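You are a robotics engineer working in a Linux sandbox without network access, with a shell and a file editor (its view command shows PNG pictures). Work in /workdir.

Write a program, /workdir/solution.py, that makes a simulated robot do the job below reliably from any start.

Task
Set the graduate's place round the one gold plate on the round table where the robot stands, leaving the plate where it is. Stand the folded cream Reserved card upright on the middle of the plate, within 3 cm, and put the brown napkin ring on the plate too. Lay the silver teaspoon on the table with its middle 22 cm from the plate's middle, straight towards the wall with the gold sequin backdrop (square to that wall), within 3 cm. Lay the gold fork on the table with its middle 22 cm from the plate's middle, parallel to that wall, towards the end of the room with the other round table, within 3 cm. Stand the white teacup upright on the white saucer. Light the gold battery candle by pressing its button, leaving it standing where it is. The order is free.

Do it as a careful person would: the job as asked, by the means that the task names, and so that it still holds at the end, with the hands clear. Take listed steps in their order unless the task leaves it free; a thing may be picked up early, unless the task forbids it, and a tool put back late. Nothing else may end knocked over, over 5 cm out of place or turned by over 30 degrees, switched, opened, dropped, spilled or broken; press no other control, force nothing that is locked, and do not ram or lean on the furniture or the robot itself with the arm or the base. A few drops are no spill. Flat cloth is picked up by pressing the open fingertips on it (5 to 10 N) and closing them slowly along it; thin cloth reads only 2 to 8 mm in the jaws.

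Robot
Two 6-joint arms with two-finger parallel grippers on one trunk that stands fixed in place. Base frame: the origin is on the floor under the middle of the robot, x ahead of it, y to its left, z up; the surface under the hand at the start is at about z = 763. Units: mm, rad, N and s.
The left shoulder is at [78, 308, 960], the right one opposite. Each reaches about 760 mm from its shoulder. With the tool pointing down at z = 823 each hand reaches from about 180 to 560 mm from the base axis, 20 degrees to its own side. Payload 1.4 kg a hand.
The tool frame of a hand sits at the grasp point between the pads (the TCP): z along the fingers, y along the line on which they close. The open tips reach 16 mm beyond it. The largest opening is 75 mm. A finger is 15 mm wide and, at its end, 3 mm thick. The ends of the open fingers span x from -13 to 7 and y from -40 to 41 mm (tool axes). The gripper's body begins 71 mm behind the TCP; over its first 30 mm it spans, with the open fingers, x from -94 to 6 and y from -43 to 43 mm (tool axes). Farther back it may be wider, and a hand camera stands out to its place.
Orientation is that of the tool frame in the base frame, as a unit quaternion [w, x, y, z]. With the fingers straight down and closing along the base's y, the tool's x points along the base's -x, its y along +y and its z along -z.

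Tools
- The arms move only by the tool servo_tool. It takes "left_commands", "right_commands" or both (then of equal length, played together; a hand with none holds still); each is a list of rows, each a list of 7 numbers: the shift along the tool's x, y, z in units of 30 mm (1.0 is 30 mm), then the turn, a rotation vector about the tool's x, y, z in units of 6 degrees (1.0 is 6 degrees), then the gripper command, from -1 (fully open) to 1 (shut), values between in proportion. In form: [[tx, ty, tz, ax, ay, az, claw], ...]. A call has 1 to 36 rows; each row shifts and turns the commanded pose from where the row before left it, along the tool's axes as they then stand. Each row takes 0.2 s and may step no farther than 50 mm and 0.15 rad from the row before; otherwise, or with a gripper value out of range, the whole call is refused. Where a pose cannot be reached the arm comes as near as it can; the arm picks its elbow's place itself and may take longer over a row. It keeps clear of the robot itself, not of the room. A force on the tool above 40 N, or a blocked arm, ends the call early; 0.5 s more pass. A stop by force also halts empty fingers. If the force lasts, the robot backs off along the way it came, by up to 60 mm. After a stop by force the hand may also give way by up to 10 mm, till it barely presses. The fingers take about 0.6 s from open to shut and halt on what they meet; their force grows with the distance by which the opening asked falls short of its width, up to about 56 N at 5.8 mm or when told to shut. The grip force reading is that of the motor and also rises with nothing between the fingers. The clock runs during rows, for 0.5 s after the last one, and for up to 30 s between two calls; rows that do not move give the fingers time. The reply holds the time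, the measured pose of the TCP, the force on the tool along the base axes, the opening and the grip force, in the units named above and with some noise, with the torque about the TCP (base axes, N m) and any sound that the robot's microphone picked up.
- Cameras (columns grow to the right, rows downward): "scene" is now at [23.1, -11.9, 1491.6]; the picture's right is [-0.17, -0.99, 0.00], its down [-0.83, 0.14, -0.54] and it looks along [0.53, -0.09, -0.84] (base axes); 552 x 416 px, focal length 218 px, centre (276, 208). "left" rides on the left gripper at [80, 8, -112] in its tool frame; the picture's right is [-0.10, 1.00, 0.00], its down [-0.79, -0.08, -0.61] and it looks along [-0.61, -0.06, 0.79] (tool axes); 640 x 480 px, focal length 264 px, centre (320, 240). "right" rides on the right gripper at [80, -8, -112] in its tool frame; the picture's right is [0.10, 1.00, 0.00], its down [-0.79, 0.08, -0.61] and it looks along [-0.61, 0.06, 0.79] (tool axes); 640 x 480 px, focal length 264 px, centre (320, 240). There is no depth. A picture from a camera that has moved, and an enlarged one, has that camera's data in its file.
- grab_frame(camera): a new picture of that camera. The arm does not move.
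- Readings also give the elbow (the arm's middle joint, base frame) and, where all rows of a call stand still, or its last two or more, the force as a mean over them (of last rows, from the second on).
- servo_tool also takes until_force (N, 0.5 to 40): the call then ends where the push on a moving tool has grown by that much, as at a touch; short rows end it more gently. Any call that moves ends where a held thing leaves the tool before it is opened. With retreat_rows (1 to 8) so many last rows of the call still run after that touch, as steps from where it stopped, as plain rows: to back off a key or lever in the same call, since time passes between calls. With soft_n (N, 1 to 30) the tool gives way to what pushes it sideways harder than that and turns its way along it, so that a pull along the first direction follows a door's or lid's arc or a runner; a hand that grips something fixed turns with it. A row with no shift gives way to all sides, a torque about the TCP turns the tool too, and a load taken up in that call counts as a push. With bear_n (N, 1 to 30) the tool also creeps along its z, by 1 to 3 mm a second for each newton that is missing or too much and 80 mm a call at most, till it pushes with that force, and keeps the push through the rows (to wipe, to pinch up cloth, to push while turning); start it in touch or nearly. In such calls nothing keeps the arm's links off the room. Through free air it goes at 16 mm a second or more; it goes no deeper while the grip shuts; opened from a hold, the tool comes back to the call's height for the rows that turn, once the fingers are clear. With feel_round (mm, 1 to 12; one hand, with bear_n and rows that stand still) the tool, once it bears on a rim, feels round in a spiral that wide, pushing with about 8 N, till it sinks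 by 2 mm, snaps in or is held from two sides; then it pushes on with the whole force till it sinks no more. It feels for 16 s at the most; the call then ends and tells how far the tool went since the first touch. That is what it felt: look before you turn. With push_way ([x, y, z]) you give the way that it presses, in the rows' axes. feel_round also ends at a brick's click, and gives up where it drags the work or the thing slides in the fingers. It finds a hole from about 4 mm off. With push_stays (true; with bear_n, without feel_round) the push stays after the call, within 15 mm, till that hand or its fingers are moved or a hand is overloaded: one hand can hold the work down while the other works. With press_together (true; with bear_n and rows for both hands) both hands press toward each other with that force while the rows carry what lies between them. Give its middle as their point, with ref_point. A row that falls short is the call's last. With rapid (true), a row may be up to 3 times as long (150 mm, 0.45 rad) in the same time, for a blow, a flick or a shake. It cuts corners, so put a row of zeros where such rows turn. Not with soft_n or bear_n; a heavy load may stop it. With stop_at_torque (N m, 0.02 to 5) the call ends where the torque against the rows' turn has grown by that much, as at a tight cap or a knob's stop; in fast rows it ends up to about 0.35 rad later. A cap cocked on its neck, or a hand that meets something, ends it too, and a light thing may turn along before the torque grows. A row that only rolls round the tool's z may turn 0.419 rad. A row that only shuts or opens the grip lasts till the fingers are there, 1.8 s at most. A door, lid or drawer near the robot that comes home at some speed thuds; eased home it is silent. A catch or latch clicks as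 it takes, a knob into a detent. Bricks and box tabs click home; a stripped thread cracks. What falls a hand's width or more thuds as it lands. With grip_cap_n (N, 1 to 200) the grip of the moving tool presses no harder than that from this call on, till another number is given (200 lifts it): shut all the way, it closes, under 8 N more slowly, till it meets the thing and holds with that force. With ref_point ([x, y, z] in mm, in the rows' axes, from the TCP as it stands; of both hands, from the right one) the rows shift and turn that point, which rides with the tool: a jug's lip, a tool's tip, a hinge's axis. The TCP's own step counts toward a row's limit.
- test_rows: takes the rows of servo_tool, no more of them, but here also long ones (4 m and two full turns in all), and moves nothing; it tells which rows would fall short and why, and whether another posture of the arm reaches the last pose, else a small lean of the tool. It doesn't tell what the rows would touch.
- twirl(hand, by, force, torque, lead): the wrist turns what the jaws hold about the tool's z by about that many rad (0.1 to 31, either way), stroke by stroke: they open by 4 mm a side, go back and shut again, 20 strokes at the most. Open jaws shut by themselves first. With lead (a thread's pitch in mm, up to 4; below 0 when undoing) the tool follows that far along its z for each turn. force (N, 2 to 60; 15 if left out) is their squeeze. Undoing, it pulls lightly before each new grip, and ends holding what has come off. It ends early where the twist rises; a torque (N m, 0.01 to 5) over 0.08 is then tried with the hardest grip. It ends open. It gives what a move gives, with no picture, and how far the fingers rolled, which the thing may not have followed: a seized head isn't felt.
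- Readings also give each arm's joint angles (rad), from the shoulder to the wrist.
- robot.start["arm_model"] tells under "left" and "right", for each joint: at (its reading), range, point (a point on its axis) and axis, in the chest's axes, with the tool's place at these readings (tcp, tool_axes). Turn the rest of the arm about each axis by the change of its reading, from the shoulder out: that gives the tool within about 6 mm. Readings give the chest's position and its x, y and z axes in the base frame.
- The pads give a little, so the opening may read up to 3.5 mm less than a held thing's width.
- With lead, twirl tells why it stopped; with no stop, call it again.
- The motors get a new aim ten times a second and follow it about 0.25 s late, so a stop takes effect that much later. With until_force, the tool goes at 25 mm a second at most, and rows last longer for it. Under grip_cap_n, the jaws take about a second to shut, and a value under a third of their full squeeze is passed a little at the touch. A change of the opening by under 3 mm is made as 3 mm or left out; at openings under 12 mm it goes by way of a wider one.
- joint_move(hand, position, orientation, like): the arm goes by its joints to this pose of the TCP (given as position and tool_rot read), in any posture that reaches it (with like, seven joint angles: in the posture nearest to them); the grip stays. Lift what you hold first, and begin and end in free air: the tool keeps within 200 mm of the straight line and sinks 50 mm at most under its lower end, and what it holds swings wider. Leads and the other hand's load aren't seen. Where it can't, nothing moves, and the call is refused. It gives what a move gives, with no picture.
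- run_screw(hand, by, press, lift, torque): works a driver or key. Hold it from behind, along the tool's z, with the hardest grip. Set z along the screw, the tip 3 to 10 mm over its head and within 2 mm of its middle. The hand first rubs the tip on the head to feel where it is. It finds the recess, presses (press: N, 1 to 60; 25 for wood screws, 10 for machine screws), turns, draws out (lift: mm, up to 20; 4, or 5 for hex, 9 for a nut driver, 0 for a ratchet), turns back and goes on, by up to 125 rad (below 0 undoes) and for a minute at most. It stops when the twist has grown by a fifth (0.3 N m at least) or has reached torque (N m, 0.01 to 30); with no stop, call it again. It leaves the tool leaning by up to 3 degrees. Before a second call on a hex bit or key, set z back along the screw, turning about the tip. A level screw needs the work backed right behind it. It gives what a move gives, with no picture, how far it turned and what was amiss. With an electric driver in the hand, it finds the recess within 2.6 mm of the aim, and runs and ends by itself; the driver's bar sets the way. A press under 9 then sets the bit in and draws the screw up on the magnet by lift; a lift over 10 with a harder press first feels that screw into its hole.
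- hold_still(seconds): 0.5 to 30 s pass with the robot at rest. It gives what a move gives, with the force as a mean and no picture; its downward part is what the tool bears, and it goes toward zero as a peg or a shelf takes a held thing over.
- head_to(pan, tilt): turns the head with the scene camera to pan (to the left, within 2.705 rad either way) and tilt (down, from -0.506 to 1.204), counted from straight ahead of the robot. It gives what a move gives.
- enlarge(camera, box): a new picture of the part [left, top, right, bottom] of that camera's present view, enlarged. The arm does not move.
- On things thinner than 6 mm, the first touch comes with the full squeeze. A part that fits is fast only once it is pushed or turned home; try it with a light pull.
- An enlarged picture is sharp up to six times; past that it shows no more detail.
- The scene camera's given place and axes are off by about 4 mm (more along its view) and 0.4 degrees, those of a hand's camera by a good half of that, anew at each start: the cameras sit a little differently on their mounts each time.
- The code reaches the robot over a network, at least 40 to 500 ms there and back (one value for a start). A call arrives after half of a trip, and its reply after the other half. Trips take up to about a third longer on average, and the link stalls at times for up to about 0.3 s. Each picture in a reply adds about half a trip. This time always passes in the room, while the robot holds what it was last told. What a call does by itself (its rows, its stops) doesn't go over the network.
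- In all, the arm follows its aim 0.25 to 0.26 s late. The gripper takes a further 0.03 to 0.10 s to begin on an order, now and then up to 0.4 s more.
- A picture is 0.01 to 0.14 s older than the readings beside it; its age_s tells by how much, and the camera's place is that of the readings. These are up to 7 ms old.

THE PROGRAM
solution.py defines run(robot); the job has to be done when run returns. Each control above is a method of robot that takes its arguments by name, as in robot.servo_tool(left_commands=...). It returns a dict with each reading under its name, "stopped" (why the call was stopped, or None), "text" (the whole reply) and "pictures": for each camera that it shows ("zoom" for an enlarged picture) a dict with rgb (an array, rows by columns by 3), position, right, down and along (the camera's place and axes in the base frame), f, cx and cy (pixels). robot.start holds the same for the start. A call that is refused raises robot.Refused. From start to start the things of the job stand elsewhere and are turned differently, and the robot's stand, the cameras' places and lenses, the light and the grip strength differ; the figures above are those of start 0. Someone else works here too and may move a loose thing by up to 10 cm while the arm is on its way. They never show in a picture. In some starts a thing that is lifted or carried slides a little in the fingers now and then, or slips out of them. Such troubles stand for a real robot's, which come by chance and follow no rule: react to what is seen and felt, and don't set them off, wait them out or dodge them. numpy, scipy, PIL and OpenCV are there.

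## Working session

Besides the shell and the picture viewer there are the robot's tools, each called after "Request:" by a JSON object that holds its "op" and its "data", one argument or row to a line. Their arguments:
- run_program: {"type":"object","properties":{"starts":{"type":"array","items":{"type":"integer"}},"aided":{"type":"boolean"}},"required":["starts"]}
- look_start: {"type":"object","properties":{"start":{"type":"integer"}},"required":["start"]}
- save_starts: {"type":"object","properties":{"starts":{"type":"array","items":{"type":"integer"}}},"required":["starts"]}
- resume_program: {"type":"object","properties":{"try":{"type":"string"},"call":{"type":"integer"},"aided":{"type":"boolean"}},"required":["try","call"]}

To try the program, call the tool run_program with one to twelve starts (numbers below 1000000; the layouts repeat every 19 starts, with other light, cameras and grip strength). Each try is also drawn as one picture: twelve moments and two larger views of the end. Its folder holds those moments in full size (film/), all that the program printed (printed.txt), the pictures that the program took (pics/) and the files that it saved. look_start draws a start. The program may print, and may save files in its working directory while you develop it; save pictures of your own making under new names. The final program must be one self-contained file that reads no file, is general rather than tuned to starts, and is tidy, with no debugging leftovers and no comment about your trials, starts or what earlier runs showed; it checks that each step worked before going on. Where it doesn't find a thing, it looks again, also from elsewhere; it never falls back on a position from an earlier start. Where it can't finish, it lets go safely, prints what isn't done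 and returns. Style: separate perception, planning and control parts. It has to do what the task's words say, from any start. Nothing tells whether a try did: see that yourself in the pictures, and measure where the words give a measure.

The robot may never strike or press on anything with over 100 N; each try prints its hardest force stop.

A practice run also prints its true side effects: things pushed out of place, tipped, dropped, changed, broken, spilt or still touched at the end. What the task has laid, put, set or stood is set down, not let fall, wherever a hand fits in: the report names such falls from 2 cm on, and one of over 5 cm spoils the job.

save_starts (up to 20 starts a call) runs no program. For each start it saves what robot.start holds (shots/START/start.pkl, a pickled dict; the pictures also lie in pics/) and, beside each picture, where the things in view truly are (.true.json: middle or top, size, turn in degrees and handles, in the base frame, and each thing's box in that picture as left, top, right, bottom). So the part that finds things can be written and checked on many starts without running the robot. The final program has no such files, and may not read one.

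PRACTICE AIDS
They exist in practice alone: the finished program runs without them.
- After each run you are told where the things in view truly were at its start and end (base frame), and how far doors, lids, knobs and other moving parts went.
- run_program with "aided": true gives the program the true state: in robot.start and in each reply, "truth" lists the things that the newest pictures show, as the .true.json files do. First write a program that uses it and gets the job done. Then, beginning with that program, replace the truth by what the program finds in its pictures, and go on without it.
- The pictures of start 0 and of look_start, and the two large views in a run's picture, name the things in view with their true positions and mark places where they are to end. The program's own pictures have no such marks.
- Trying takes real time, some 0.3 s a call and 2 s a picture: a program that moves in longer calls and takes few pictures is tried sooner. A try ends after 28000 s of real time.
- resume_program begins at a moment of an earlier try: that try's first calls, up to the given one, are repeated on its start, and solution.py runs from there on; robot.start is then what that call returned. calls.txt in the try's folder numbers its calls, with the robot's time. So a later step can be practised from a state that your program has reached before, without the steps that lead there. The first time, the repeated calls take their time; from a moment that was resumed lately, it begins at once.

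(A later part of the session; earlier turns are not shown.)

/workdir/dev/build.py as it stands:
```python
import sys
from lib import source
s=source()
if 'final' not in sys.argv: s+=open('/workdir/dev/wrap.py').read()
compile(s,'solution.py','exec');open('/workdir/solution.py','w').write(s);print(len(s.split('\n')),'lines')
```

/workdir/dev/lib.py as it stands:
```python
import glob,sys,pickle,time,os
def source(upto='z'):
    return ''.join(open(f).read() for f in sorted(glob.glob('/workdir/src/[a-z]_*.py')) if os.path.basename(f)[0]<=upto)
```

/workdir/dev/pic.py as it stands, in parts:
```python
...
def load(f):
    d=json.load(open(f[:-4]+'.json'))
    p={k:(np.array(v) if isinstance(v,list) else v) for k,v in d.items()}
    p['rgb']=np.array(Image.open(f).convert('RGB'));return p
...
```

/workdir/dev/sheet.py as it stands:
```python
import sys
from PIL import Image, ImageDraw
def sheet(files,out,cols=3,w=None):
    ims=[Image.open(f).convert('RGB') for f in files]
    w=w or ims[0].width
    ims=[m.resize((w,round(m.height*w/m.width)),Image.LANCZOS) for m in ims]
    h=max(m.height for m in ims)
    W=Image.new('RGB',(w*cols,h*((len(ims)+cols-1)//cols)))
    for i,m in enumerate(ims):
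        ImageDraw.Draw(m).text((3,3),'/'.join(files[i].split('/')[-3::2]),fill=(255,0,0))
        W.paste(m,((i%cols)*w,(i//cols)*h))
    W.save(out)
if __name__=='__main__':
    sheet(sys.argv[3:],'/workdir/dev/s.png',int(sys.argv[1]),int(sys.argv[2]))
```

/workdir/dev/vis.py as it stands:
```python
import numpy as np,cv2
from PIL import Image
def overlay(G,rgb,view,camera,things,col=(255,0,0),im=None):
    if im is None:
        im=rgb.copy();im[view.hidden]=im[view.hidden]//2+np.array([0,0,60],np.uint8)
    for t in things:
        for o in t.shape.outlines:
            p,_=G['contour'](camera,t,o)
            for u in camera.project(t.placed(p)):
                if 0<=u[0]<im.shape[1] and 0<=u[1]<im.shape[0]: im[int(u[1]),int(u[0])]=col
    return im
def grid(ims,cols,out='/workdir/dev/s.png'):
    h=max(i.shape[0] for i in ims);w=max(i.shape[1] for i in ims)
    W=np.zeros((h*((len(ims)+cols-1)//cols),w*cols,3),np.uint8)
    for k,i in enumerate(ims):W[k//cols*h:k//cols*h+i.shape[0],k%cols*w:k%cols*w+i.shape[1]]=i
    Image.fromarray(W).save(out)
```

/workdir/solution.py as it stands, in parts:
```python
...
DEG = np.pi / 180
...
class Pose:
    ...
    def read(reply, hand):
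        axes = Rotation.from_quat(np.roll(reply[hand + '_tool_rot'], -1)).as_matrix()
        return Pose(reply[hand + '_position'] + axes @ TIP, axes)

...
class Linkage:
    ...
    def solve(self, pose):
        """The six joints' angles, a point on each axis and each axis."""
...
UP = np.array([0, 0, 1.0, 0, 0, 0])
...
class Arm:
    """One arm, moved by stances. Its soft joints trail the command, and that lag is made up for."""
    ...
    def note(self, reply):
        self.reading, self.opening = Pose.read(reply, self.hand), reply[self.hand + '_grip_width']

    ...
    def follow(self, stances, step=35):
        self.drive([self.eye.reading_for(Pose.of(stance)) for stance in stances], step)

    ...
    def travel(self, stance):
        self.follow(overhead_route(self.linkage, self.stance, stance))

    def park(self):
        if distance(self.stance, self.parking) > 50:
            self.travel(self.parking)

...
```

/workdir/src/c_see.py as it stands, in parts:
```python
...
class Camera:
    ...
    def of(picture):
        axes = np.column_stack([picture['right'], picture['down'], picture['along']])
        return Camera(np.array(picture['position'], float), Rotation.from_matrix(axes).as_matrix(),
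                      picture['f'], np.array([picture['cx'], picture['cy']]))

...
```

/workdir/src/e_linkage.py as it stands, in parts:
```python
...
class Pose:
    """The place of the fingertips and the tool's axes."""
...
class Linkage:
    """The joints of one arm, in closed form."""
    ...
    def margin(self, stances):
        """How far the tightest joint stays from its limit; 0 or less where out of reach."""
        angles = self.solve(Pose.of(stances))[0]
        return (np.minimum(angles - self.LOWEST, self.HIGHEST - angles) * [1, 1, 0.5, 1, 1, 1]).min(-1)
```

View /workdir/runs/009_start1/film.png

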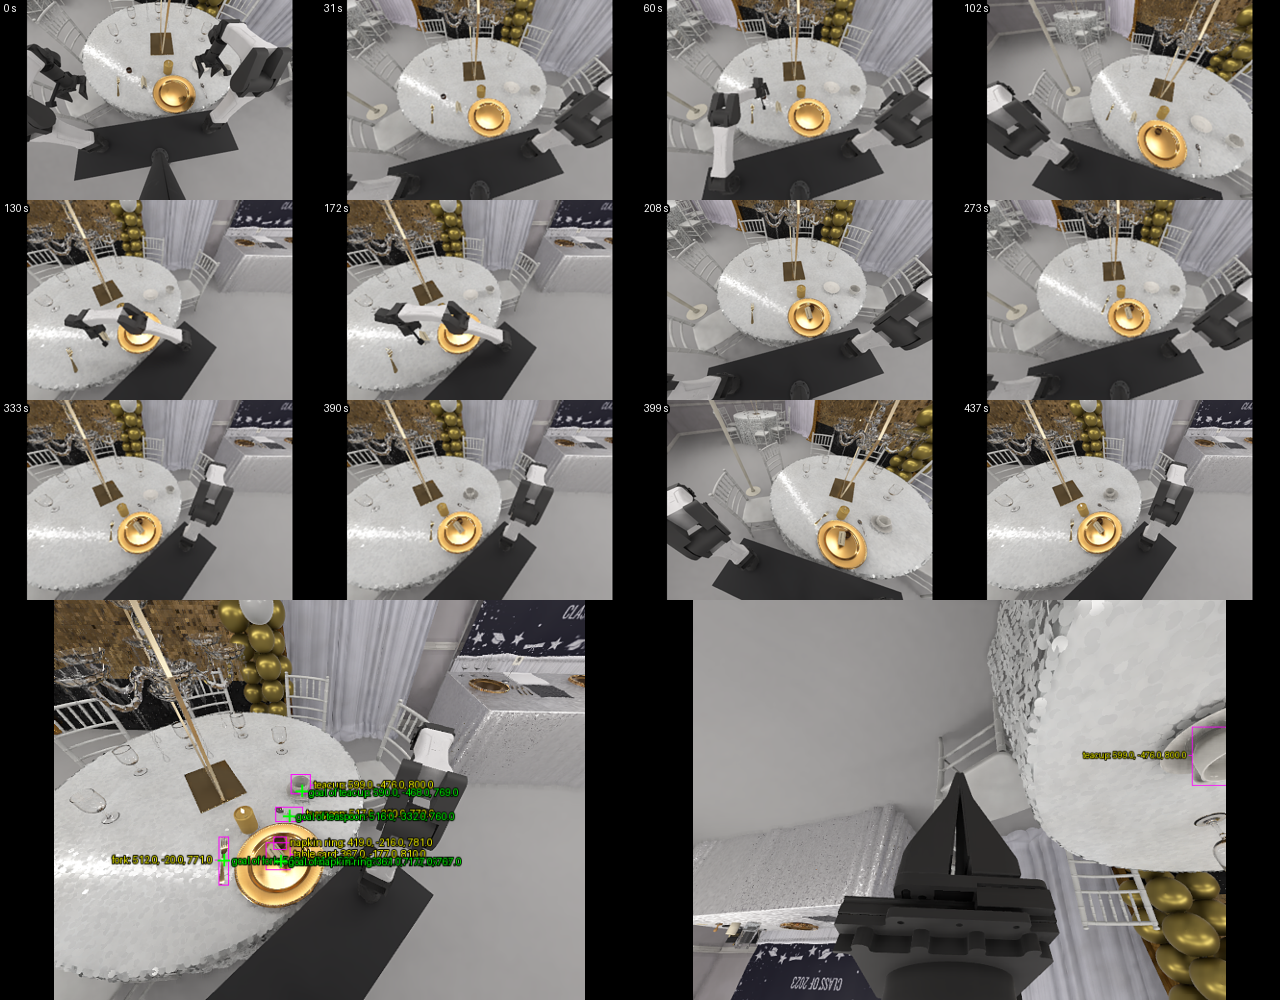

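```bash
cd /workdir && wc -l src/*; cut -c1-200 runs/009_start1/log.txt | head -120
```

```text
   49 src/a_head.py
  126 src/b_shapes.py
  314 src/c_see.py
   56 src/d_room.py
   84 src/e_linkage.py
  222 src/f_handeye.py
  208 src/g_plan.py
  112 src/h_control.py
  155 src/i_job.py
 1326 total
    1 r at [ 150.3 -550.7  984.7  -67.3   14.5   -0. ] lag [-0.3  0.7  0.3] w 75.0 F [ 2.  -1.6  0.7]
    2 l at [149.3 551.4 983.4  67.5  14.7  -0.1] lag [ 0.7 -1.4  1.6] w 75.0 F [0.1 1.6 1.8]
   confirm 17 plate 0.76 [ 359.3 -177.7] -> (0.8, array([ 360.3, -177.5,    0.6]))
   confirm 18 candle 0.76 [ 580.  -171.2] -> (0.86, array([ 579.9, -171.1,  179.4]))
   confirm 19 saucer 0.62 [ 588.7 -468.2] -> (0.77, array([ 589. , -469.4,    0.2]))
   confirm 20 card 0.79 [486.9  44.5] -> (0.89, array([488.1,  44.6,  -0.3]))
   confirm 21 ring 0.70 [633.5 155.9] -> (0.9, array([634.6, 155.6,  -3.9]))
   confirm 22 fork 0.51 [495.8 251.8] -> (0.72, array([496.1, 252.1,  -0.1]))
   confirm 23 cup 0.68 [ 490.2 -636.9] -> (0.68, array([ 490. , -636.9,  -64. ]))
   confirm 24 spoon 0.41 [ 344.2 -417.7] -> (0.57, array([ 344.9, -417.8,   -0.5]))
SURVEY 24 plate[ 360.3 -177.5    0.6] candle[ 579.9 -171.1  179.4] saucer[ 589.  -469.4    0.2] card[488.1  44.6  -0.3] ring[634.6 155.6  -3.9] fork[496.1 252.1  -0.1] cup[ 490.  -636.9  -64. ] spoon[
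MOVE left ring cost 1.5 [ 2.1  0.4  9.  10.  45.   0. ] [ 426.  -153.5    0. ]
    25 open w 75.0
    26 l at [ 311.9 -100.3  966.1  -58.    16.4   -0.1] lag [ 0.4 -1.  -3.1] w 75.0 F [-3.9  7.4 -4.4]
   look 28 innov [ 2.4 -0.6  2.4  1.1 12.8 -1.6] plate:0.32[-0.1  0.9] candle:0.33[ 0.6 -1.1]
    29 l at [ 350.2 -158.2  922.7  -57.5   25.9    0.3] lag [-0.7 -2.3 -9.8] w 75.0 F [0.2 1.2 1.5]
   look 31 innov [ 0.1  0.2  0.2 -1.3 -0.1 -1.5] plate:0.00[0.  0.1] candle:0.62[ 0.4 -0.5]
    32 open w 72.0
    33 l at [639.4 153.9 865.    5.6  46.1  -0.5] lag [ -2.6   2.  -13. ] w 72.0 F [ 3.6 -0.6  1.5]
   look 35 innov [ -0.4   0.1  -0.9   1.6 -11.2  -0.9] ring:0.75[-1.1  0.7]
    36 l at [634.4 154.7 802.4   6.3  44.3   0.1] lag [-1.3  3.7 -9. ] w 72.0 F [ 0.9 -0.8  2.1]
   look 38 innov [-0.1  1.3  0.1  1.2 -0.2 -1. ] ring:0.93[-1.1  0.6]
    39 l at [635.1 157.4 784.3   6.6  44.9  -0.4] lag [-1.9  3.4 -7.3] w 72.0 F [ 0.7 -1.   1.4]
    40 l at [635.1 157.7 781.2   6.5  45.1  -0.1] lag [-2.6  2.8 -8.3] w 72.0 F [-0.9 -0.2  1.5]
    41 l at [634.9 158.7 776.4   6.4  45.    0.2] lag [-3.   1.3 -7.4] w 72.0 F [-5.4  2.   2.5]
    42 l at [634.4 156.4 773.3   6.3  45.    0.2] lag [-2.9  2.  -8.3] w 72.0 F [ 2.2 -0.4  1.8]
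    43 l at [634.9 157.  772.8   6.3  45.2   0.2] lag [-3.4  2.2 -9.1] w 72.0 F [0.  0.3 1.6]
   lower -> False [ 0.5 -0.2  0.8]
    44 shut w 44.9 15.9 [633.  158.3 769.1   5.9  45.    0.1]
    45 l at [627.6 160.1 804.    5.9  43.6   0.8] lag [ 5.2 -1.7 14.1] w 44.9 F [-0.3 -0.5 -3.6]
    46 l at [632.6 157.7 818.1   5.8  44.8   0.2] lag [ 5.6 -1.1 14. ] w 44.9 F [ 7.4 -2.2 -2.8]
    47 l at [ 428.8 -153.8  821.2    9.6   44.6   -0.2] lag [-0.7  0.6 -3.3] w 44.9 F [-5.6 13.  -0.9]
   look 49 innov [ 0.4 -1.2  0.7  1.9 -2.8  1.8] plate:0.00[-0.1  0.6] card:0.83[0.4 1. ]
    50 l at [ 425.2 -147.1  790.7   10.4   44.9    1.9] lag [ 1.7 -5.8 13.7] w 44.9 F [ 4.3 -9.8 -2.2]
    51 l at [ 428.5 -154.4  809.9   10.    45.1   -0.2] lag [ 1.3 -4.5 11.8] w 44.9 F [-1.9  2.7 -1.9]
    52 l at [ 429.9 -157.1  800.    10.    45.4   -0.9] lag [-0.5 -0.7  1.6] w 44.9 F [ 2.2 -5.2 -0.3]
    53 l at [ 427.8 -153.9  789.2   10.    44.9   -0.4] lag [-0.1  0.   2.4] w 44.9 F [ 2.  -3.6 -0.7]
    54 l at [ 428.3 -153.9  789.5   10.    44.9   -0.5] lag [-0.3  0.7 -1.9] w 44.9 F [ 3.2 -7.1 -0.4]
    55 l at [ 428.1 -154.4  788.9   10.    45.2   -0.5] lag [-0.3  1.9 -5.3] w 44.9 F [-0.5  0.2  0.6]
    56 l at [ 426.7 -151.9  791.2    9.9   44.8    0.2] lag [ 1.2 -0.6 -0.7] w 44.9 F [-7.5 12.8  1.4]
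   lower -> True [-1.4  1.3 15.2]
    57 open w 56.9
    58 l at [ 429.7 -156.4  850.5   10.    45.3   -1. ] lag [-1.4  1.9 -7.5] w 56.9 F [-2.9  8.6 -0.9]
    60 l at [150.7 552.2 986.4  68.1  15.3   0.2] lag [-0.7 -2.2 -1.4] w 56.9 F [2.3 2.9 1.9]
   confirm 63 ring 0.32 [ 410.9 -149.3] -> None
   confirm 64 ring 0.34 [806.7 -73.2] -> None
   confirm 65 ring 0.32 [ 412.4 -150.4] -> None
   confirm 66 ring 0.30 [ 788.4 -242.3] -> None
   confirm 72 ring 0.35 [ 410.1 -148.1] -> None
   confirm 73 ring 0.34 [ 412.7 -149.6] -> None
   confirm 74 ring 0.32 [809.8 -73.4] -> None
   confirm 75 ring 0.29 [ 795.4 -193.4] -> None
   confirm 81 ring 0.21 [ 440.3 -144. ] -> None
   confirm 82 ring 0.33 [ 794.4 -245.2] -> None
   confirm 83 ring 0.35 [813.1 -74.7] -> None
   confirm 84 ring 0.27 [362.6 -79.9] -> None
SURVEY 84 plate[ 360.3 -177.5    0.6] candle[ 579.9 -171.1  179.4] saucer[ 589.  -469.4    0.2] card[488.1  44.6  -0.3] fork[496.1 252.1  -0.1] cup[ 490.  -636.9  -64. ] spoon[ 344.9 -417.8   -0.5]
MOVE right card cost 0.2 [-2.1  0.  40.   0.  25.   0. ] [ 360.3 -177.5    0. ]
    85 open w 75.0
    86 r at [ 276.8 -209.9  963.4   21.9    8.3    0.1] lag [ 0.1 -1.6 -0.4] w 75.0 F [ 1.5 -0.3  0.6]
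   look 88 innov [ 1.7  3.3  0.8 -4.4 -8.4  1.5] plate:0.36[2.1 0. ] saucer:0.42[-2.4  2. ] spoon:0.34[-0.4 -0.7]
    89 r at [ 342.5 -185.   916.3   22.5   25.5    0.1] lag [-0.7 -0.1 -3.3] w 75.0 F [ 1.9 -0.9  2.6]
   look 91 innov [-0.4  0.  -0.  -2.5  1.  -2.9] plate:0.00[ 0.7 -0.6] candle:0.27[-0.2 -0.5] card:0.39[-0.9  0.7]
    92 open w 44.1
    93 r at [484.2  46.4 886.7   0.   25.6   0.1] lag [ 2.  -1.6 -3.7] w 44.1 F [-8.1 -6.7 -1.7]
   look 95 innov [-1.3  1.   0.8 -1.4  0.2 -7.1] candle:0.76[-0.2  2.2] card:0.83[-1.2 -0.8] fork:0.30[ 0.8 -2.3]
    96 r at [482.7  41.4 825.    0.5  23.8  -1.1] lag [3.7 0.5 7.7] w 44.1 F [6.  7.3 0.6]
   look 98 innov [-0.3  0.3 -0.5  0.7  0.4 -1.1] plate:0.00[ 0.7 -0.5] candle:0.58[-1.8  2.5] card:0.84[-0.4  0.6] fork:0.26[-2.5 -2.3]
    99 r at [485.9  44.  817.7  -0.3  25.2   0.1] lag [2.2 0.9 6.9] w 44.1 F [6.4 7.  0.8]
    100 r at [484.2  43.8 813.6  -0.2  25.1  -0. ] lag [2.4 1.5 7.1] w 44.1 F [ 4.9  5.6 -0.6]
    101 r at [484.8  44.9 814.   -0.1  25.    0.4] lag [2.1 1.1 2.7] w 44.1 F [-8.4 -6.7 -1.3]
    102 r at [485.8  45.7 815.2  -0.1  25.3   0.4] lag [ 0.8 -0.2 -2.6] w 44.1 F [-1.5 -1.5 -0.2]
    103 r at [485.7  46.2 820.4  -0.1  25.3   0.4] lag [ 1.  -0.7  0.9] w 44.1 F [ 0.2 -0.9 -0.2]
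   lower -> True [ 1.3  1.8 17.4]
SETBACK the fingers met something above the card
    104 open w 34.0
    105 r at [486.2  46.7 868.5   0.1  25.5   0.6] lag [-0.1 -0.8  1.7] w 34.0 F [-3.9 -3.1 -1.7]
    106 r at [ 151.7 -554.2  983.5  -68.2   15.2    0.1] lag [-1.7  4.2  1.4] w 34.0 F [ 2.5 -2.5  0.8]
   confirm 112 ring 0.33 [808.5 -75. ] -> None
   confirm 113 ring 0.32 [ 412.8 -150.3] -> None
   confirm 114 ring 0.27 [ 788.4 -242.3] -> None
   confirm 120 ring 0.36 [809.7 -73.4] -> None
   confirm 121 ring 0.35 [ 412.6 -149. ] -> None
   confirm 122 ring 0.31 [ 795.3 -193.5] -> None
   confirm 128 ring 0.34 [ 788.5 -244.6] -> None
   confirm 129 ring 0.34 [809.6 -73.1] -> None
   confirm 130 ring 0.27 [362.4 -79.8] -> None
SURVEY 130 plate[ 360.3 -177.5    0.6] candle[ 579.9 -171.1  179.4] saucer[ 589.  -469.4    0.2] card[486.5  44.4  -0. ] fork[496.1 252.1  -0.1] cup[ 490.  -636.9  -64. ] spoon[ 344.9 -417.8   -0.5]
MOVE right card cost 0.2 [-3.2  0.  40.   0.  20.   0. ] [ 360.3 -177.5    0. ]
    131 open w 44.1
    132 r at [482.7  47.5 888.3   0.4  26.8   0.3] lag [ 0.8 -3.  -5.4] w 44.1 F [5.4 5.2 2. ]
   look 134 innov [-0.1 -0.  -0.1 -0.6  0.9  0.5] plate:0.00[ 0.5 -0.5] candle:0.78[-1.   1.2] card:0.82[0.3 0.3] fork:0.37[ 0.3 -2.2]
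    135 r at [484.9  44.3 838.4  -0.3  20.2   0.4] lag [-0.4 -2.3 -6.5] w 44.1 F [-12.8 -10.3  -1. ]
   look 137 innov [ 0.  -0.1 -0.1  0.4 -0.1  0.9] plate:0.00[0.5 0. ] candle:0.61[-1.8  2.3] card:0.85[0.1 0.1] fork:0.33[-1.2 -2. ]
    138 r at [483.4  43.5 814.7  -0.3  19.5  -0.3] lag [-0.  -1.4 -3.5] w 44.1 F [2.8 2.3 1.1]
    139 r at [481.4  41.6 802.4  -0.   19.2  -0.6] lag [2.2 1.7 5.2] w 44.1 F [3.6 3.6 0.1]
   lower -> False [-2.4 -3.2 -0.6]
    140 shut w 11.1 6.7 [482.7  43.2 804.4  -0.1  19.6  -0.2]
    141 r at [482.6  43.5 835.    0.1  19.8  -0. ] lag [ 0.1 -0.3  3.9] w 11.1 F [-2.  -1.3 -1.9]
    142 r at [ 356.7 -175.9  837.4    0.    20.    -0.1] lag [ 0.5 -1.6  1.6] w 10.9 F [ 4.2  3.7 -0.2]
   look 144 innov [-0.2  0.7 -0.   4.7  2.9 -0.4] plate:0.00[-0.7 -1.1] saucer:0.56[-1.1  1.6]
    145 r at [ 356.1 -177.5  838.8    0.    19.8   -0.2] lag [ 1.6 -1.5  2. ] w 10.9 F [4.8 3.  0. ]
    146 r at [ 359.7 -176.4  827.5   -0.1   20.7    0.3] lag [-0.9 -2.6 -4.6] w 10.9 F [-0.7  0.9  2. ]
    147 r at [ 358.3 -177.   822.1    0.1   20.2    0.4] lag [-2.  -3.  -5.8] w 9.9 F [0.1 0.8 3.2]
    148 r at [ 358.2 -176.8  821.7    0.1   20.2    0.3] lag [-3.1 -3.7 -9.3] w 9.7 F [-1.2 -0.4  6.9]
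    149 r at [ 358.4 -176.1  821.3    0.1   20.4    0.2] lag [ -4.3  -5.1 -12.9] w 9.7 F [-0.7 -0.1  8.7]
    150 r at [ 358.6 -176.2  821.8    0.2   20.4    0.3] lag [-4.5 -5.  -7.3] w 9.7 F [-0.6 -0.2  3.7]
   lower -> True [ 1.5  1.3 14.8]
    151 open w 33.6
    152 r at [ 351.1 -180.4  860.6    0.1   18.6   -0.8] lag [3.1 1.1 5.8] w 33.6 F [ 0.2 -0.2 -2.1]
    153 r at [ 148.7 -549.1  980.6  -68.3   14.8   -0.2] lag [ 1.3 -0.8  4.4] w 33.6 F [ 1.2  0.5 -1. ]
   confirm 159 card 0.64 [ 376.3 -182.5] -> (0.66, array([ 375.2, -181.9,   -2.6]))
   confirm 160 ring 0.34 [809.5 -73.7] -> None
   confirm 161 ring 0.29 [ 787.9 -244.2] -> None
   confirm 162 ring 0.27 [ 431.2 -231.8] -> None
   confirm 168 ring 0.32 [809.7 -73.4] -> None
   confirm 169 ring 0.30 [ 795.3 -193.5] -> None
   confirm 170 ring 0.26 [ 428.3 -234.1] -> None
   confirm 176 ring 0.34 [ 790.5 -243.1] -> None
   confirm 177 ring 0.33 [814.  -74.4] -> None
```

```bash
cd /workdir && grep -n "SURVEY\|MOVE\|confirm.*cup\|SOUND\|real\|confirm.*saucer" runs/009_start1/log.txt | cut -c1-110 | tail -12; tail -22 runs/009_start1/log.txt | cut -c1-160; ls runs/009_start1/pics/*zoom.png | tr '\n' ' ' | sed 's/runs.009_start1.pics.//g; s/_zoom.png//g'; head -c 600 runs/009_start1/calls.txt
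```

```text
88:SURVEY 130 plate[ 360.3 -177.5    0.6] candle[ 579.9 -171.1  179.4] saucer[ 589.  -469.4    0.2] card[486.5
89:MOVE right card cost 0.2 [-3.2  0.  40.   0.  20.   0. ] [ 360.3 -177.5    0. ]
122:SURVEY 178 plate[ 360.3 -177.5    0.6] candle[ 579.9 -171.1  179.4] saucer[ 589.  -469.4    0.2] card[ 375
123:MOVE left fork cost 0.2 [-13.2   0.    1.5   0.   20.    0. ] [514.9 -21.  330. ]
164:SURVEY 234 plate[ 360.3 -177.5    0.6] candle[ 579.9 -171.1  179.4] saucer[ 589.  -469.4    0.2] card[ 375
165:MOVE right spoon cost 0.1 [-6.2  0.   1.5  0.  15.   0. ] [ 516.7 -332.1   20. ]
208:SURVEY 292 plate[ 360.3 -177.5    0.6] candle[ 579.9 -171.1  179.4] saucer[ 589.  -469.4    0.2] card[ 375
209:MOVE right cup cost 0.1 [-40.9   4.   41.   80.   20.    4. ] [ 589.  -469.4  300. ]
238:   confirm 327 cup 0.45 [ 591.7 -468.7] -> (0.49, array([ 593.1, -468.3,   60. ]))
245:SURVEY 343 plate[ 360.3 -177.5    0.6] candle[ 579.9 -171.1  179.4] saucer[ 589.  -469.4    0.2] card[ 375
257:   SOUND 358 heard: click
264:real 540 s
   confirm 342 ring 0.31 [ 792.9 -244.5] -> None
   confirm 343 ring 0.30 [ 431.4 -231.3] -> None
SURVEY 343 plate[ 360.3 -177.5    0.6] candle[ 579.9 -171.1  179.4] saucer[ 589.  -469.4    0.2] card[ 375.2 -181.9   -2.6] fork[511.6 -20.5 330. ] cup[ 593.1 -
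    345 open w 0.0
    346 r at [ 557.7 -172.9  940.3   29.3   49.6    0.1] lag [2.2 2.  0.7] w 0.0 F [-3.7 -1.9  0. ]
   look 348 innov [-0.1  0.3 -0.  -2.2 -1.3 -2. ] candle:0.35[1.2 1.2] fork:0.37[0.5 0.2]
    349 r at [ 564.5 -169.   903.1   29.9   50.8   -0.3] lag [-1.   1.1 -7.5] w 0.0 F [-0.4 -0.1  2.3]
   look 351 innov [ 0.  -0.1  0.   0.   0.   0. ] candle:0.49[-0.1  0.1] fork:0.41[ 0.3 -0. ]
    352 r at [ 562.3 -168.3  874.4   30.2   50.2    0.1] lag [-2.  -0.2 -6.8] w 0.0 F [-0.6  0.1  1.2]
    353 r at [ 560.8 -169.3  869.    30.2   50.1    0.2] lag [-1.8 -0.5 -5.4] w 0.0 F [ 0.8 -0.6  1.8]
    354 r at [ 560.8 -168.8  865.5   30.2   50.1    0.1] lag [-1.5 -1.3 -5.8] w 0.0 F [-0.8  0.1  1.3]
    355 r at [ 560.9 -169.7  862.2   30.2   49.8   -0.1] lag [-1.3 -1.1 -6.6] w 0.0 F [ 0.1 -0.8  1.5]
    356 r at [ 564.  -168.8  861.4   30.1   50.6   -0.3] lag [-4.1 -2.  -9.9] w 0.0 F [2.3 0.2 2.4]
    357 r at [ 565.  -169.2  860.8   30.    51.2   -0.3] lag [ -7.8  -2.4 -13.4] w 0.0 F [0.1 0.6 2.7]
   SOUND 358 heard: click
    358 r at [ 563.3 -168.5  859.5   30.1   50.7   -0.2] lag [ -9.8  -3.5 -16.2] w 0.0 F [-0.3 -0.3  3.2]
    359 r at [ 563.4 -168.5  859.2   29.9   50.7   -0.1] lag [-12.   -4.7 -20. ] w 0.0 F [ 0.1 -0.3  2.4]
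    360 r at [ 560.9 -169.2  860.4   29.9   49.8    0.2] lag [-9.7 -4.  -8.6] w 0.0 F [-0.3 -0.4 -1.1]
   lower -> True [-0.2  0.4 -0.6]
    361 r at [ 560.  -169.2  903.4   30.    49.4    0.2] lag [ 0.8 -0.   7. ] w 0.0 F [ 2.4 -0.4 -2.5]
    362 r at [ 151.7 -551.8  985.1  -67.6   15.3    0.2] lag [-1.7  1.8 -0.1] w 0.0 F [ 1.6 -2.6  1.1]
real 540 s
016 017 018 019 020 021 022 023 025 026 072 073 074 075 076 077 082 083 084 085 086 087 092 093 094 095 096 097 128 129 130 131 132 136 137 138 139 140 144 145 146 147 148 179 180 181 182 183 184 188 189 190 191 192 196 197 198 199 200 239 240 241 242 243 244 248 249 250 251 252 256 257 258 259 260 300 301 302 303 304 305 309 310 311 312 313 317 318 319 320 321 353 354 355 356 357 358 362 363 364 365 366 370 371 372 373 374 375 395 1 4.1 s servo_tool
2 7.7 s servo_tool
3 9.7 s head_to
4 10.9 s hold_still
5 11.1 s grab_frame
6 13.3 s head_to
7 14.7 s hold_still
8 14.9 s grab_frame
9 17.9 s head_to
10 19.2 s hold_still
11 19.4 s grab_frame
12 21.7 s head_to
13 22.9 s hold_still
14 23.2 s grab_frame
15 23.5 s enlarge
16 23.9 s enlarge
17 24.4 s enlarge
18 24.9 s enlarge
19 25.3 s enlarge
20 26.7 s enlarge
21 27.1 s enlarge
22 31.0 s enlarge
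23 31.4 s enlarge
24 34.3 s enlarge
25 35.9 s servo_tool
26 43.0 s servo_tool
27 44.2 s hold_still
28 44.5 s grab_frame
29 46.6 s servo_tool
30 47.9 s hold_still
31 48.1 s grab_frame
32 
```

```bash
cd /workdir && python3 dev/sheet.py 3 552 runs/009_start1/pics/{074,181,356,375,395,353}_zoom.png
```

```text
(no output)
```

View /workdir/dev/s.png

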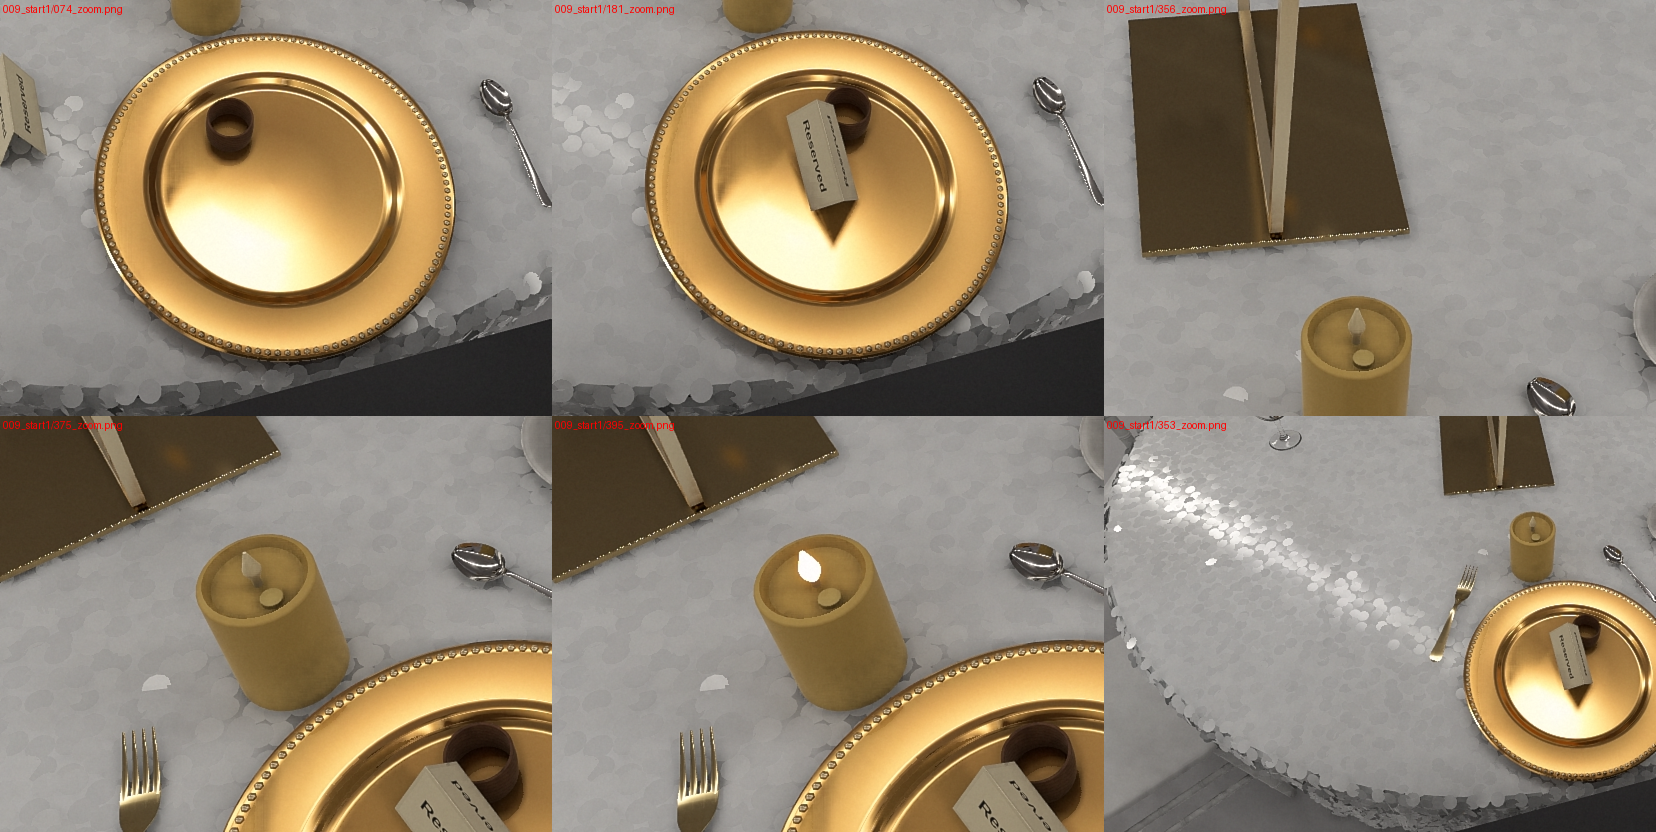

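```bash
cd /workdir
cd dev && cat > probe_fric.py <<'EOF'


import pickle
def run(robot):
    arms=[Arm(robot,h) for h in('right','left')];D=[]
    for a in arms:a.park()
    rng=np.random.default_rng(1)
    for a,bases in((arms[1],([430,-150,900,5*DEG,45*DEG,0],[500,200,900,0,20*DEG,0])),(arms[0],([400,-420,900,0,15*DEG,0],[670,-500,900,-10*DEG,45*DEG,0]))):
        def rec(tag):D.append((a.hand,tag,a.linkage.solve(a.command)[0],a.linkage.solve(a.reading)[0],a.reading.tip,a.command.tip))
        for b in bases:
            b=np.array(b,float);a.travel(b+40*UP);rec('travel')
            for dz in(10,6,2,-2,-6,-10,-14,-18,-14,-10,-6,-2,2,6,10,14,40,20):
                a.follow([b+dz*UP],8);rec('z')
                if dz in(-18,40):a.note(robot.hold_still(seconds=3));rec('hold')
            for i in range(10):
                a.follow([b+20*UP+rng.normal(size=6)*[8,8,8,.02,.02,.02]],12);rec('rand')
        a.park()
    pickle.dump(D,open('fric.pkl','wb'))
EOF
python3 -c "
from lib import source
open('/workdir/solution.py','w').write(source('h')+open('probe_fric.py').read())"
```

```text
(no output)
```

Request:
{"op": "run_program", "data": {
  "starts": [1,7]
}}

```text
start 1: the program crashed; ended at 169 s after 117 calls; force stops 1, the hardest at 40 N; side effects: none; picture: runs/010_start1/film.png
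truly, at the start (base frame, mm): table card middle [488.0, 45.0, 791.0], turned 0.0 degrees; charger top [361.0, -177.0, 767.0], turned -135.0 degrees; teaspoon middle [346.0, -417.0, 770.0], turned 0.0 degrees; front round table top [955.0, -177.0, 763.0], turned -135.0 degrees; fork middle [496.0, 252.0, 771.0], turned 0.0 degrees; napkin ring middle [633.0, 156.0, 777.0], turned -17.0 degrees; teacup middle [497.0, -646.0, 794.0], turned -62.0 degrees; charger plate middle [361.0, -177.0, 772.0], turned -135.0 degrees; battery candle middle [580.0, -170.0, 825.0], turned -90.0 degrees; saucer middle [590.0, -468.0, 773.0], turned -35.0 degrees
truly, at the end (base frame, mm): table card middle [488.0, 45.0, 791.0], turned 0.0 degrees; charger top [361.0, -177.0, 767.0], turned -135.0 degrees; teaspoon middle [346.0, -417.0, 770.0], turned 0.0 degrees; front round table top [955.0, -177.0, 763.0], turned -135.0 degrees; fork middle [496.0, 252.0, 771.0], turned 0.0 degrees; napkin ring middle [633.0, 156.0, 777.0], turned -17.0 degrees; teacup middle [497.0, -646.0, 794.0], turned -62.0 degrees; saucer top [590.0, -468.0, 769.0], turned -35.0 degrees; saucer middle [590.0, -468.0, 773.0], turned -35.0 degrees; goblet middle [927.0, -594.0, 837.0], turned -135.0 degrees; battery candle middle [580.0, -170.0, 825.0], turned -90.0 degrees; charger plate middle [361.0, -177.0, 772.0], turned -135.0 degrees; flat-topped centrepiece stand middle [933.0, -174.0, 1333.0], turned -97.0 degrees
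Traceback (most recent call last):
  File "solution.py", line 1184, in run
    a.follow([b+dz*UP],8);rec('z')
    ~~~~~~~~^^^^^^^^^^^^^
  File "solution.py", line 1115, in follow
    self.drive([self.eye.reading_for(Pose.of(stance)) for stance in stances], step)
    ~~~~~~~~~~^^^^^^^^^^^^^^^^^^^^^^^^^^^^^^^^^^^^^^^^^^^^^^^^^^^^^^^^^^^^^^^^^^^^^
  File "solution.py", line 1112, in drive
    raise Setback(f'the {self.hand} arm was stopped: {stopped}')
<run_path>.Setback: the right arm was stopped: stopped in row 2 (right hand): the force on the tool passed its limit at 40 N (the readings are from after the stop); the commanded pose is now the measured one

start 7: the program ran to its end; ended at 187 s after 128 calls; force stops 0; side effects: none; picture: runs/010_start7/film.png
truly, at the start (base frame, mm): table card middle [474.0, 78.0, 791.0], turned 0.0 degrees; charger top [396.0, -141.0, 767.0], turned -135.0 degrees; teaspoon middle [348.0, -440.0, 770.0], turned 0.0 degrees; front round table top [990.0, -141.0, 763.0], turned -135.0 degrees; fork middle [467.0, 324.0, 771.0], turned 0.0 degrees; napkin ring middle [624.0, 188.0, 777.0], turned 115.0 degrees; teacup middle [491.0, -566.0, 794.0], turned 155.0 degrees; gold candle button middle [596.0, -134.0, 858.0], slid to -0.0 (shut 0.0, open 2.0); charger plate middle [396.0, -141.0, 772.0], turned -135.0 degrees; battery candle middle [615.0, -134.0, 825.0], turned -90.0 degrees
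truly, at the end (base frame, mm): table card middle [474.0, 78.0, 791.0], turned 0.0 degrees; charger top [396.0, -141.0, 767.0], turned -135.0 degrees; teaspoon middle [348.0, -440.0, 770.0], turned 0.0 degrees; front round table top [990.0, -141.0, 763.0], turned -135.0 degrees; fork middle [467.0, 324.0, 771.0], turned 0.0 degrees; napkin ring middle [624.0, 188.0, 777.0], turned 115.0 degrees; teacup middle [491.0, -566.0, 794.0], turned 155.0 degrees; saucer top [642.0, -462.0, 769.0], turned -29.0 degrees; gold candle button middle [596.0, -134.0, 858.0], slid to -0.0 (shut 0.0, open 2.0)
truly, parts that move: gold candle button slides from 0 (shut) to 2 (open) mm: -0 at the start, -0 to -0 on the way, -0 at the end
```

```bash
cd /workdir/dev && cat > t_fric.py <<'EOF'
from lib import *
exec(source('h'))
np.set_printoptions(precision=2,suppress=True,linewidth=220)
k=Linkage(-1)
for z in(940,910,906):
    s=np.array([670,-500,z,-10*DEG,45*DEG,0]);print(k.solve(Pose.of(s))[0],k.margin(s))
D=pickle.load(open('../runs/010_start7/fric.pkl','rb'));last=None
import matplotlib;matplotlib.use('Agg')
import matplotlib.pyplot as plt
fig,ax=plt.subplots(7,1,figsize=(19,13))
C=np.array([d[2] for d in D]);R=np.array([d[3] for d in D])
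for j in range(6):
    ax[j].plot((C-R)[:,j]/DEG,'b.-');ax[j].plot(np.clip(np.diff(R[:,j],prepend=R[0,j])/DEG,-2,2),'r.-');ax[j].plot(np.clip(np.diff(C[:,j],prepend=C[0,j])/DEG,-2,2),'g.');ax[j].grid()
ax[6].plot([d[5]-d[4] for d in D]);ax[6].grid()
plt.tight_layout();plt.savefig('s.png')
EOF
python3 t_fric.py; tail -3 ../runs/010_start1/calls.txt
```

```text
[-0.34  1.18  0.24  0.94  0.12  0.12] 0.0
[-0.34  1.04  0.64  0.68  0.12  0.12] 0.19904080372930244
[-0.34  1.04  0.66  0.66  0.12  0.12] 0.21144173832543334
115 164.3 s servo_tool
116 168.1 s hold_still
117 169.1 s servo_toolTraceback (most recent call last):
  File "/workdir/dev/t_fric.py", line 8, in <module>
    import matplotlib;matplotlib.use('Agg')
    ^^^^^^^^^^^^^^^^^
ModuleNotFoundError: No module named 'matplotlib'
```

```bash
cd /workdir/dev && cat >> vis.py <<'EOF'
def plots(panels,W=1900,H=170,out='/workdir/dev/s.png'):
    ims=[]
    for series,lim in panels:
        im=np.full((H,W,3),255,np.uint8);n=len(series[0])
        for v in np.linspace(-lim,lim,5):y=int(H/2-v/lim*(H/2-8));cv2.line(im,(0,y),(W,y),(200,200,200));cv2.putText(im,'%g'%v,(0,y+4),0,.35,(0,0,0))
        for s,c in zip(series,((0,0,255),(255,0,0),(0,160,0))):
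            p=np.c_[30+np.arange(n)*(W-40)/n,H/2-np.clip(s,-lim,lim)/lim*(H/2-8)].astype(np.int32)
            if c[1]==0:cv2.polylines(im,[p],False,c,1,cv2.LINE_AA)
            for u in p:cv2.circle(im,tuple(u.tolist()),2,c,-1)
        im[-1]=0;ims.append(im)
    Image.fromarray(np.vstack(ims)).save(out)
EOF
cat > t_fric.py <<'EOF'
from lib import *
exec(source('h'))
from vis import *
D=pickle.load(open('../runs/010_start7/fric.pkl','rb'))
C=np.array([d[2] for d in D]);R=np.array([d[3] for d in D])
E=np.array([d[5]-d[4] for d in D])
plots([([(C-R)[:,j]/DEG,np.diff(R[:,j],prepend=R[0,j])/DEG,np.diff(C[:,j],prepend=C[0,j])/DEG],2) for j in range(6)]+[([E[:,2],E[:,0],E[:,1]],16)])
EOF
python3 t_fric.py
```

```text
(no output)
```

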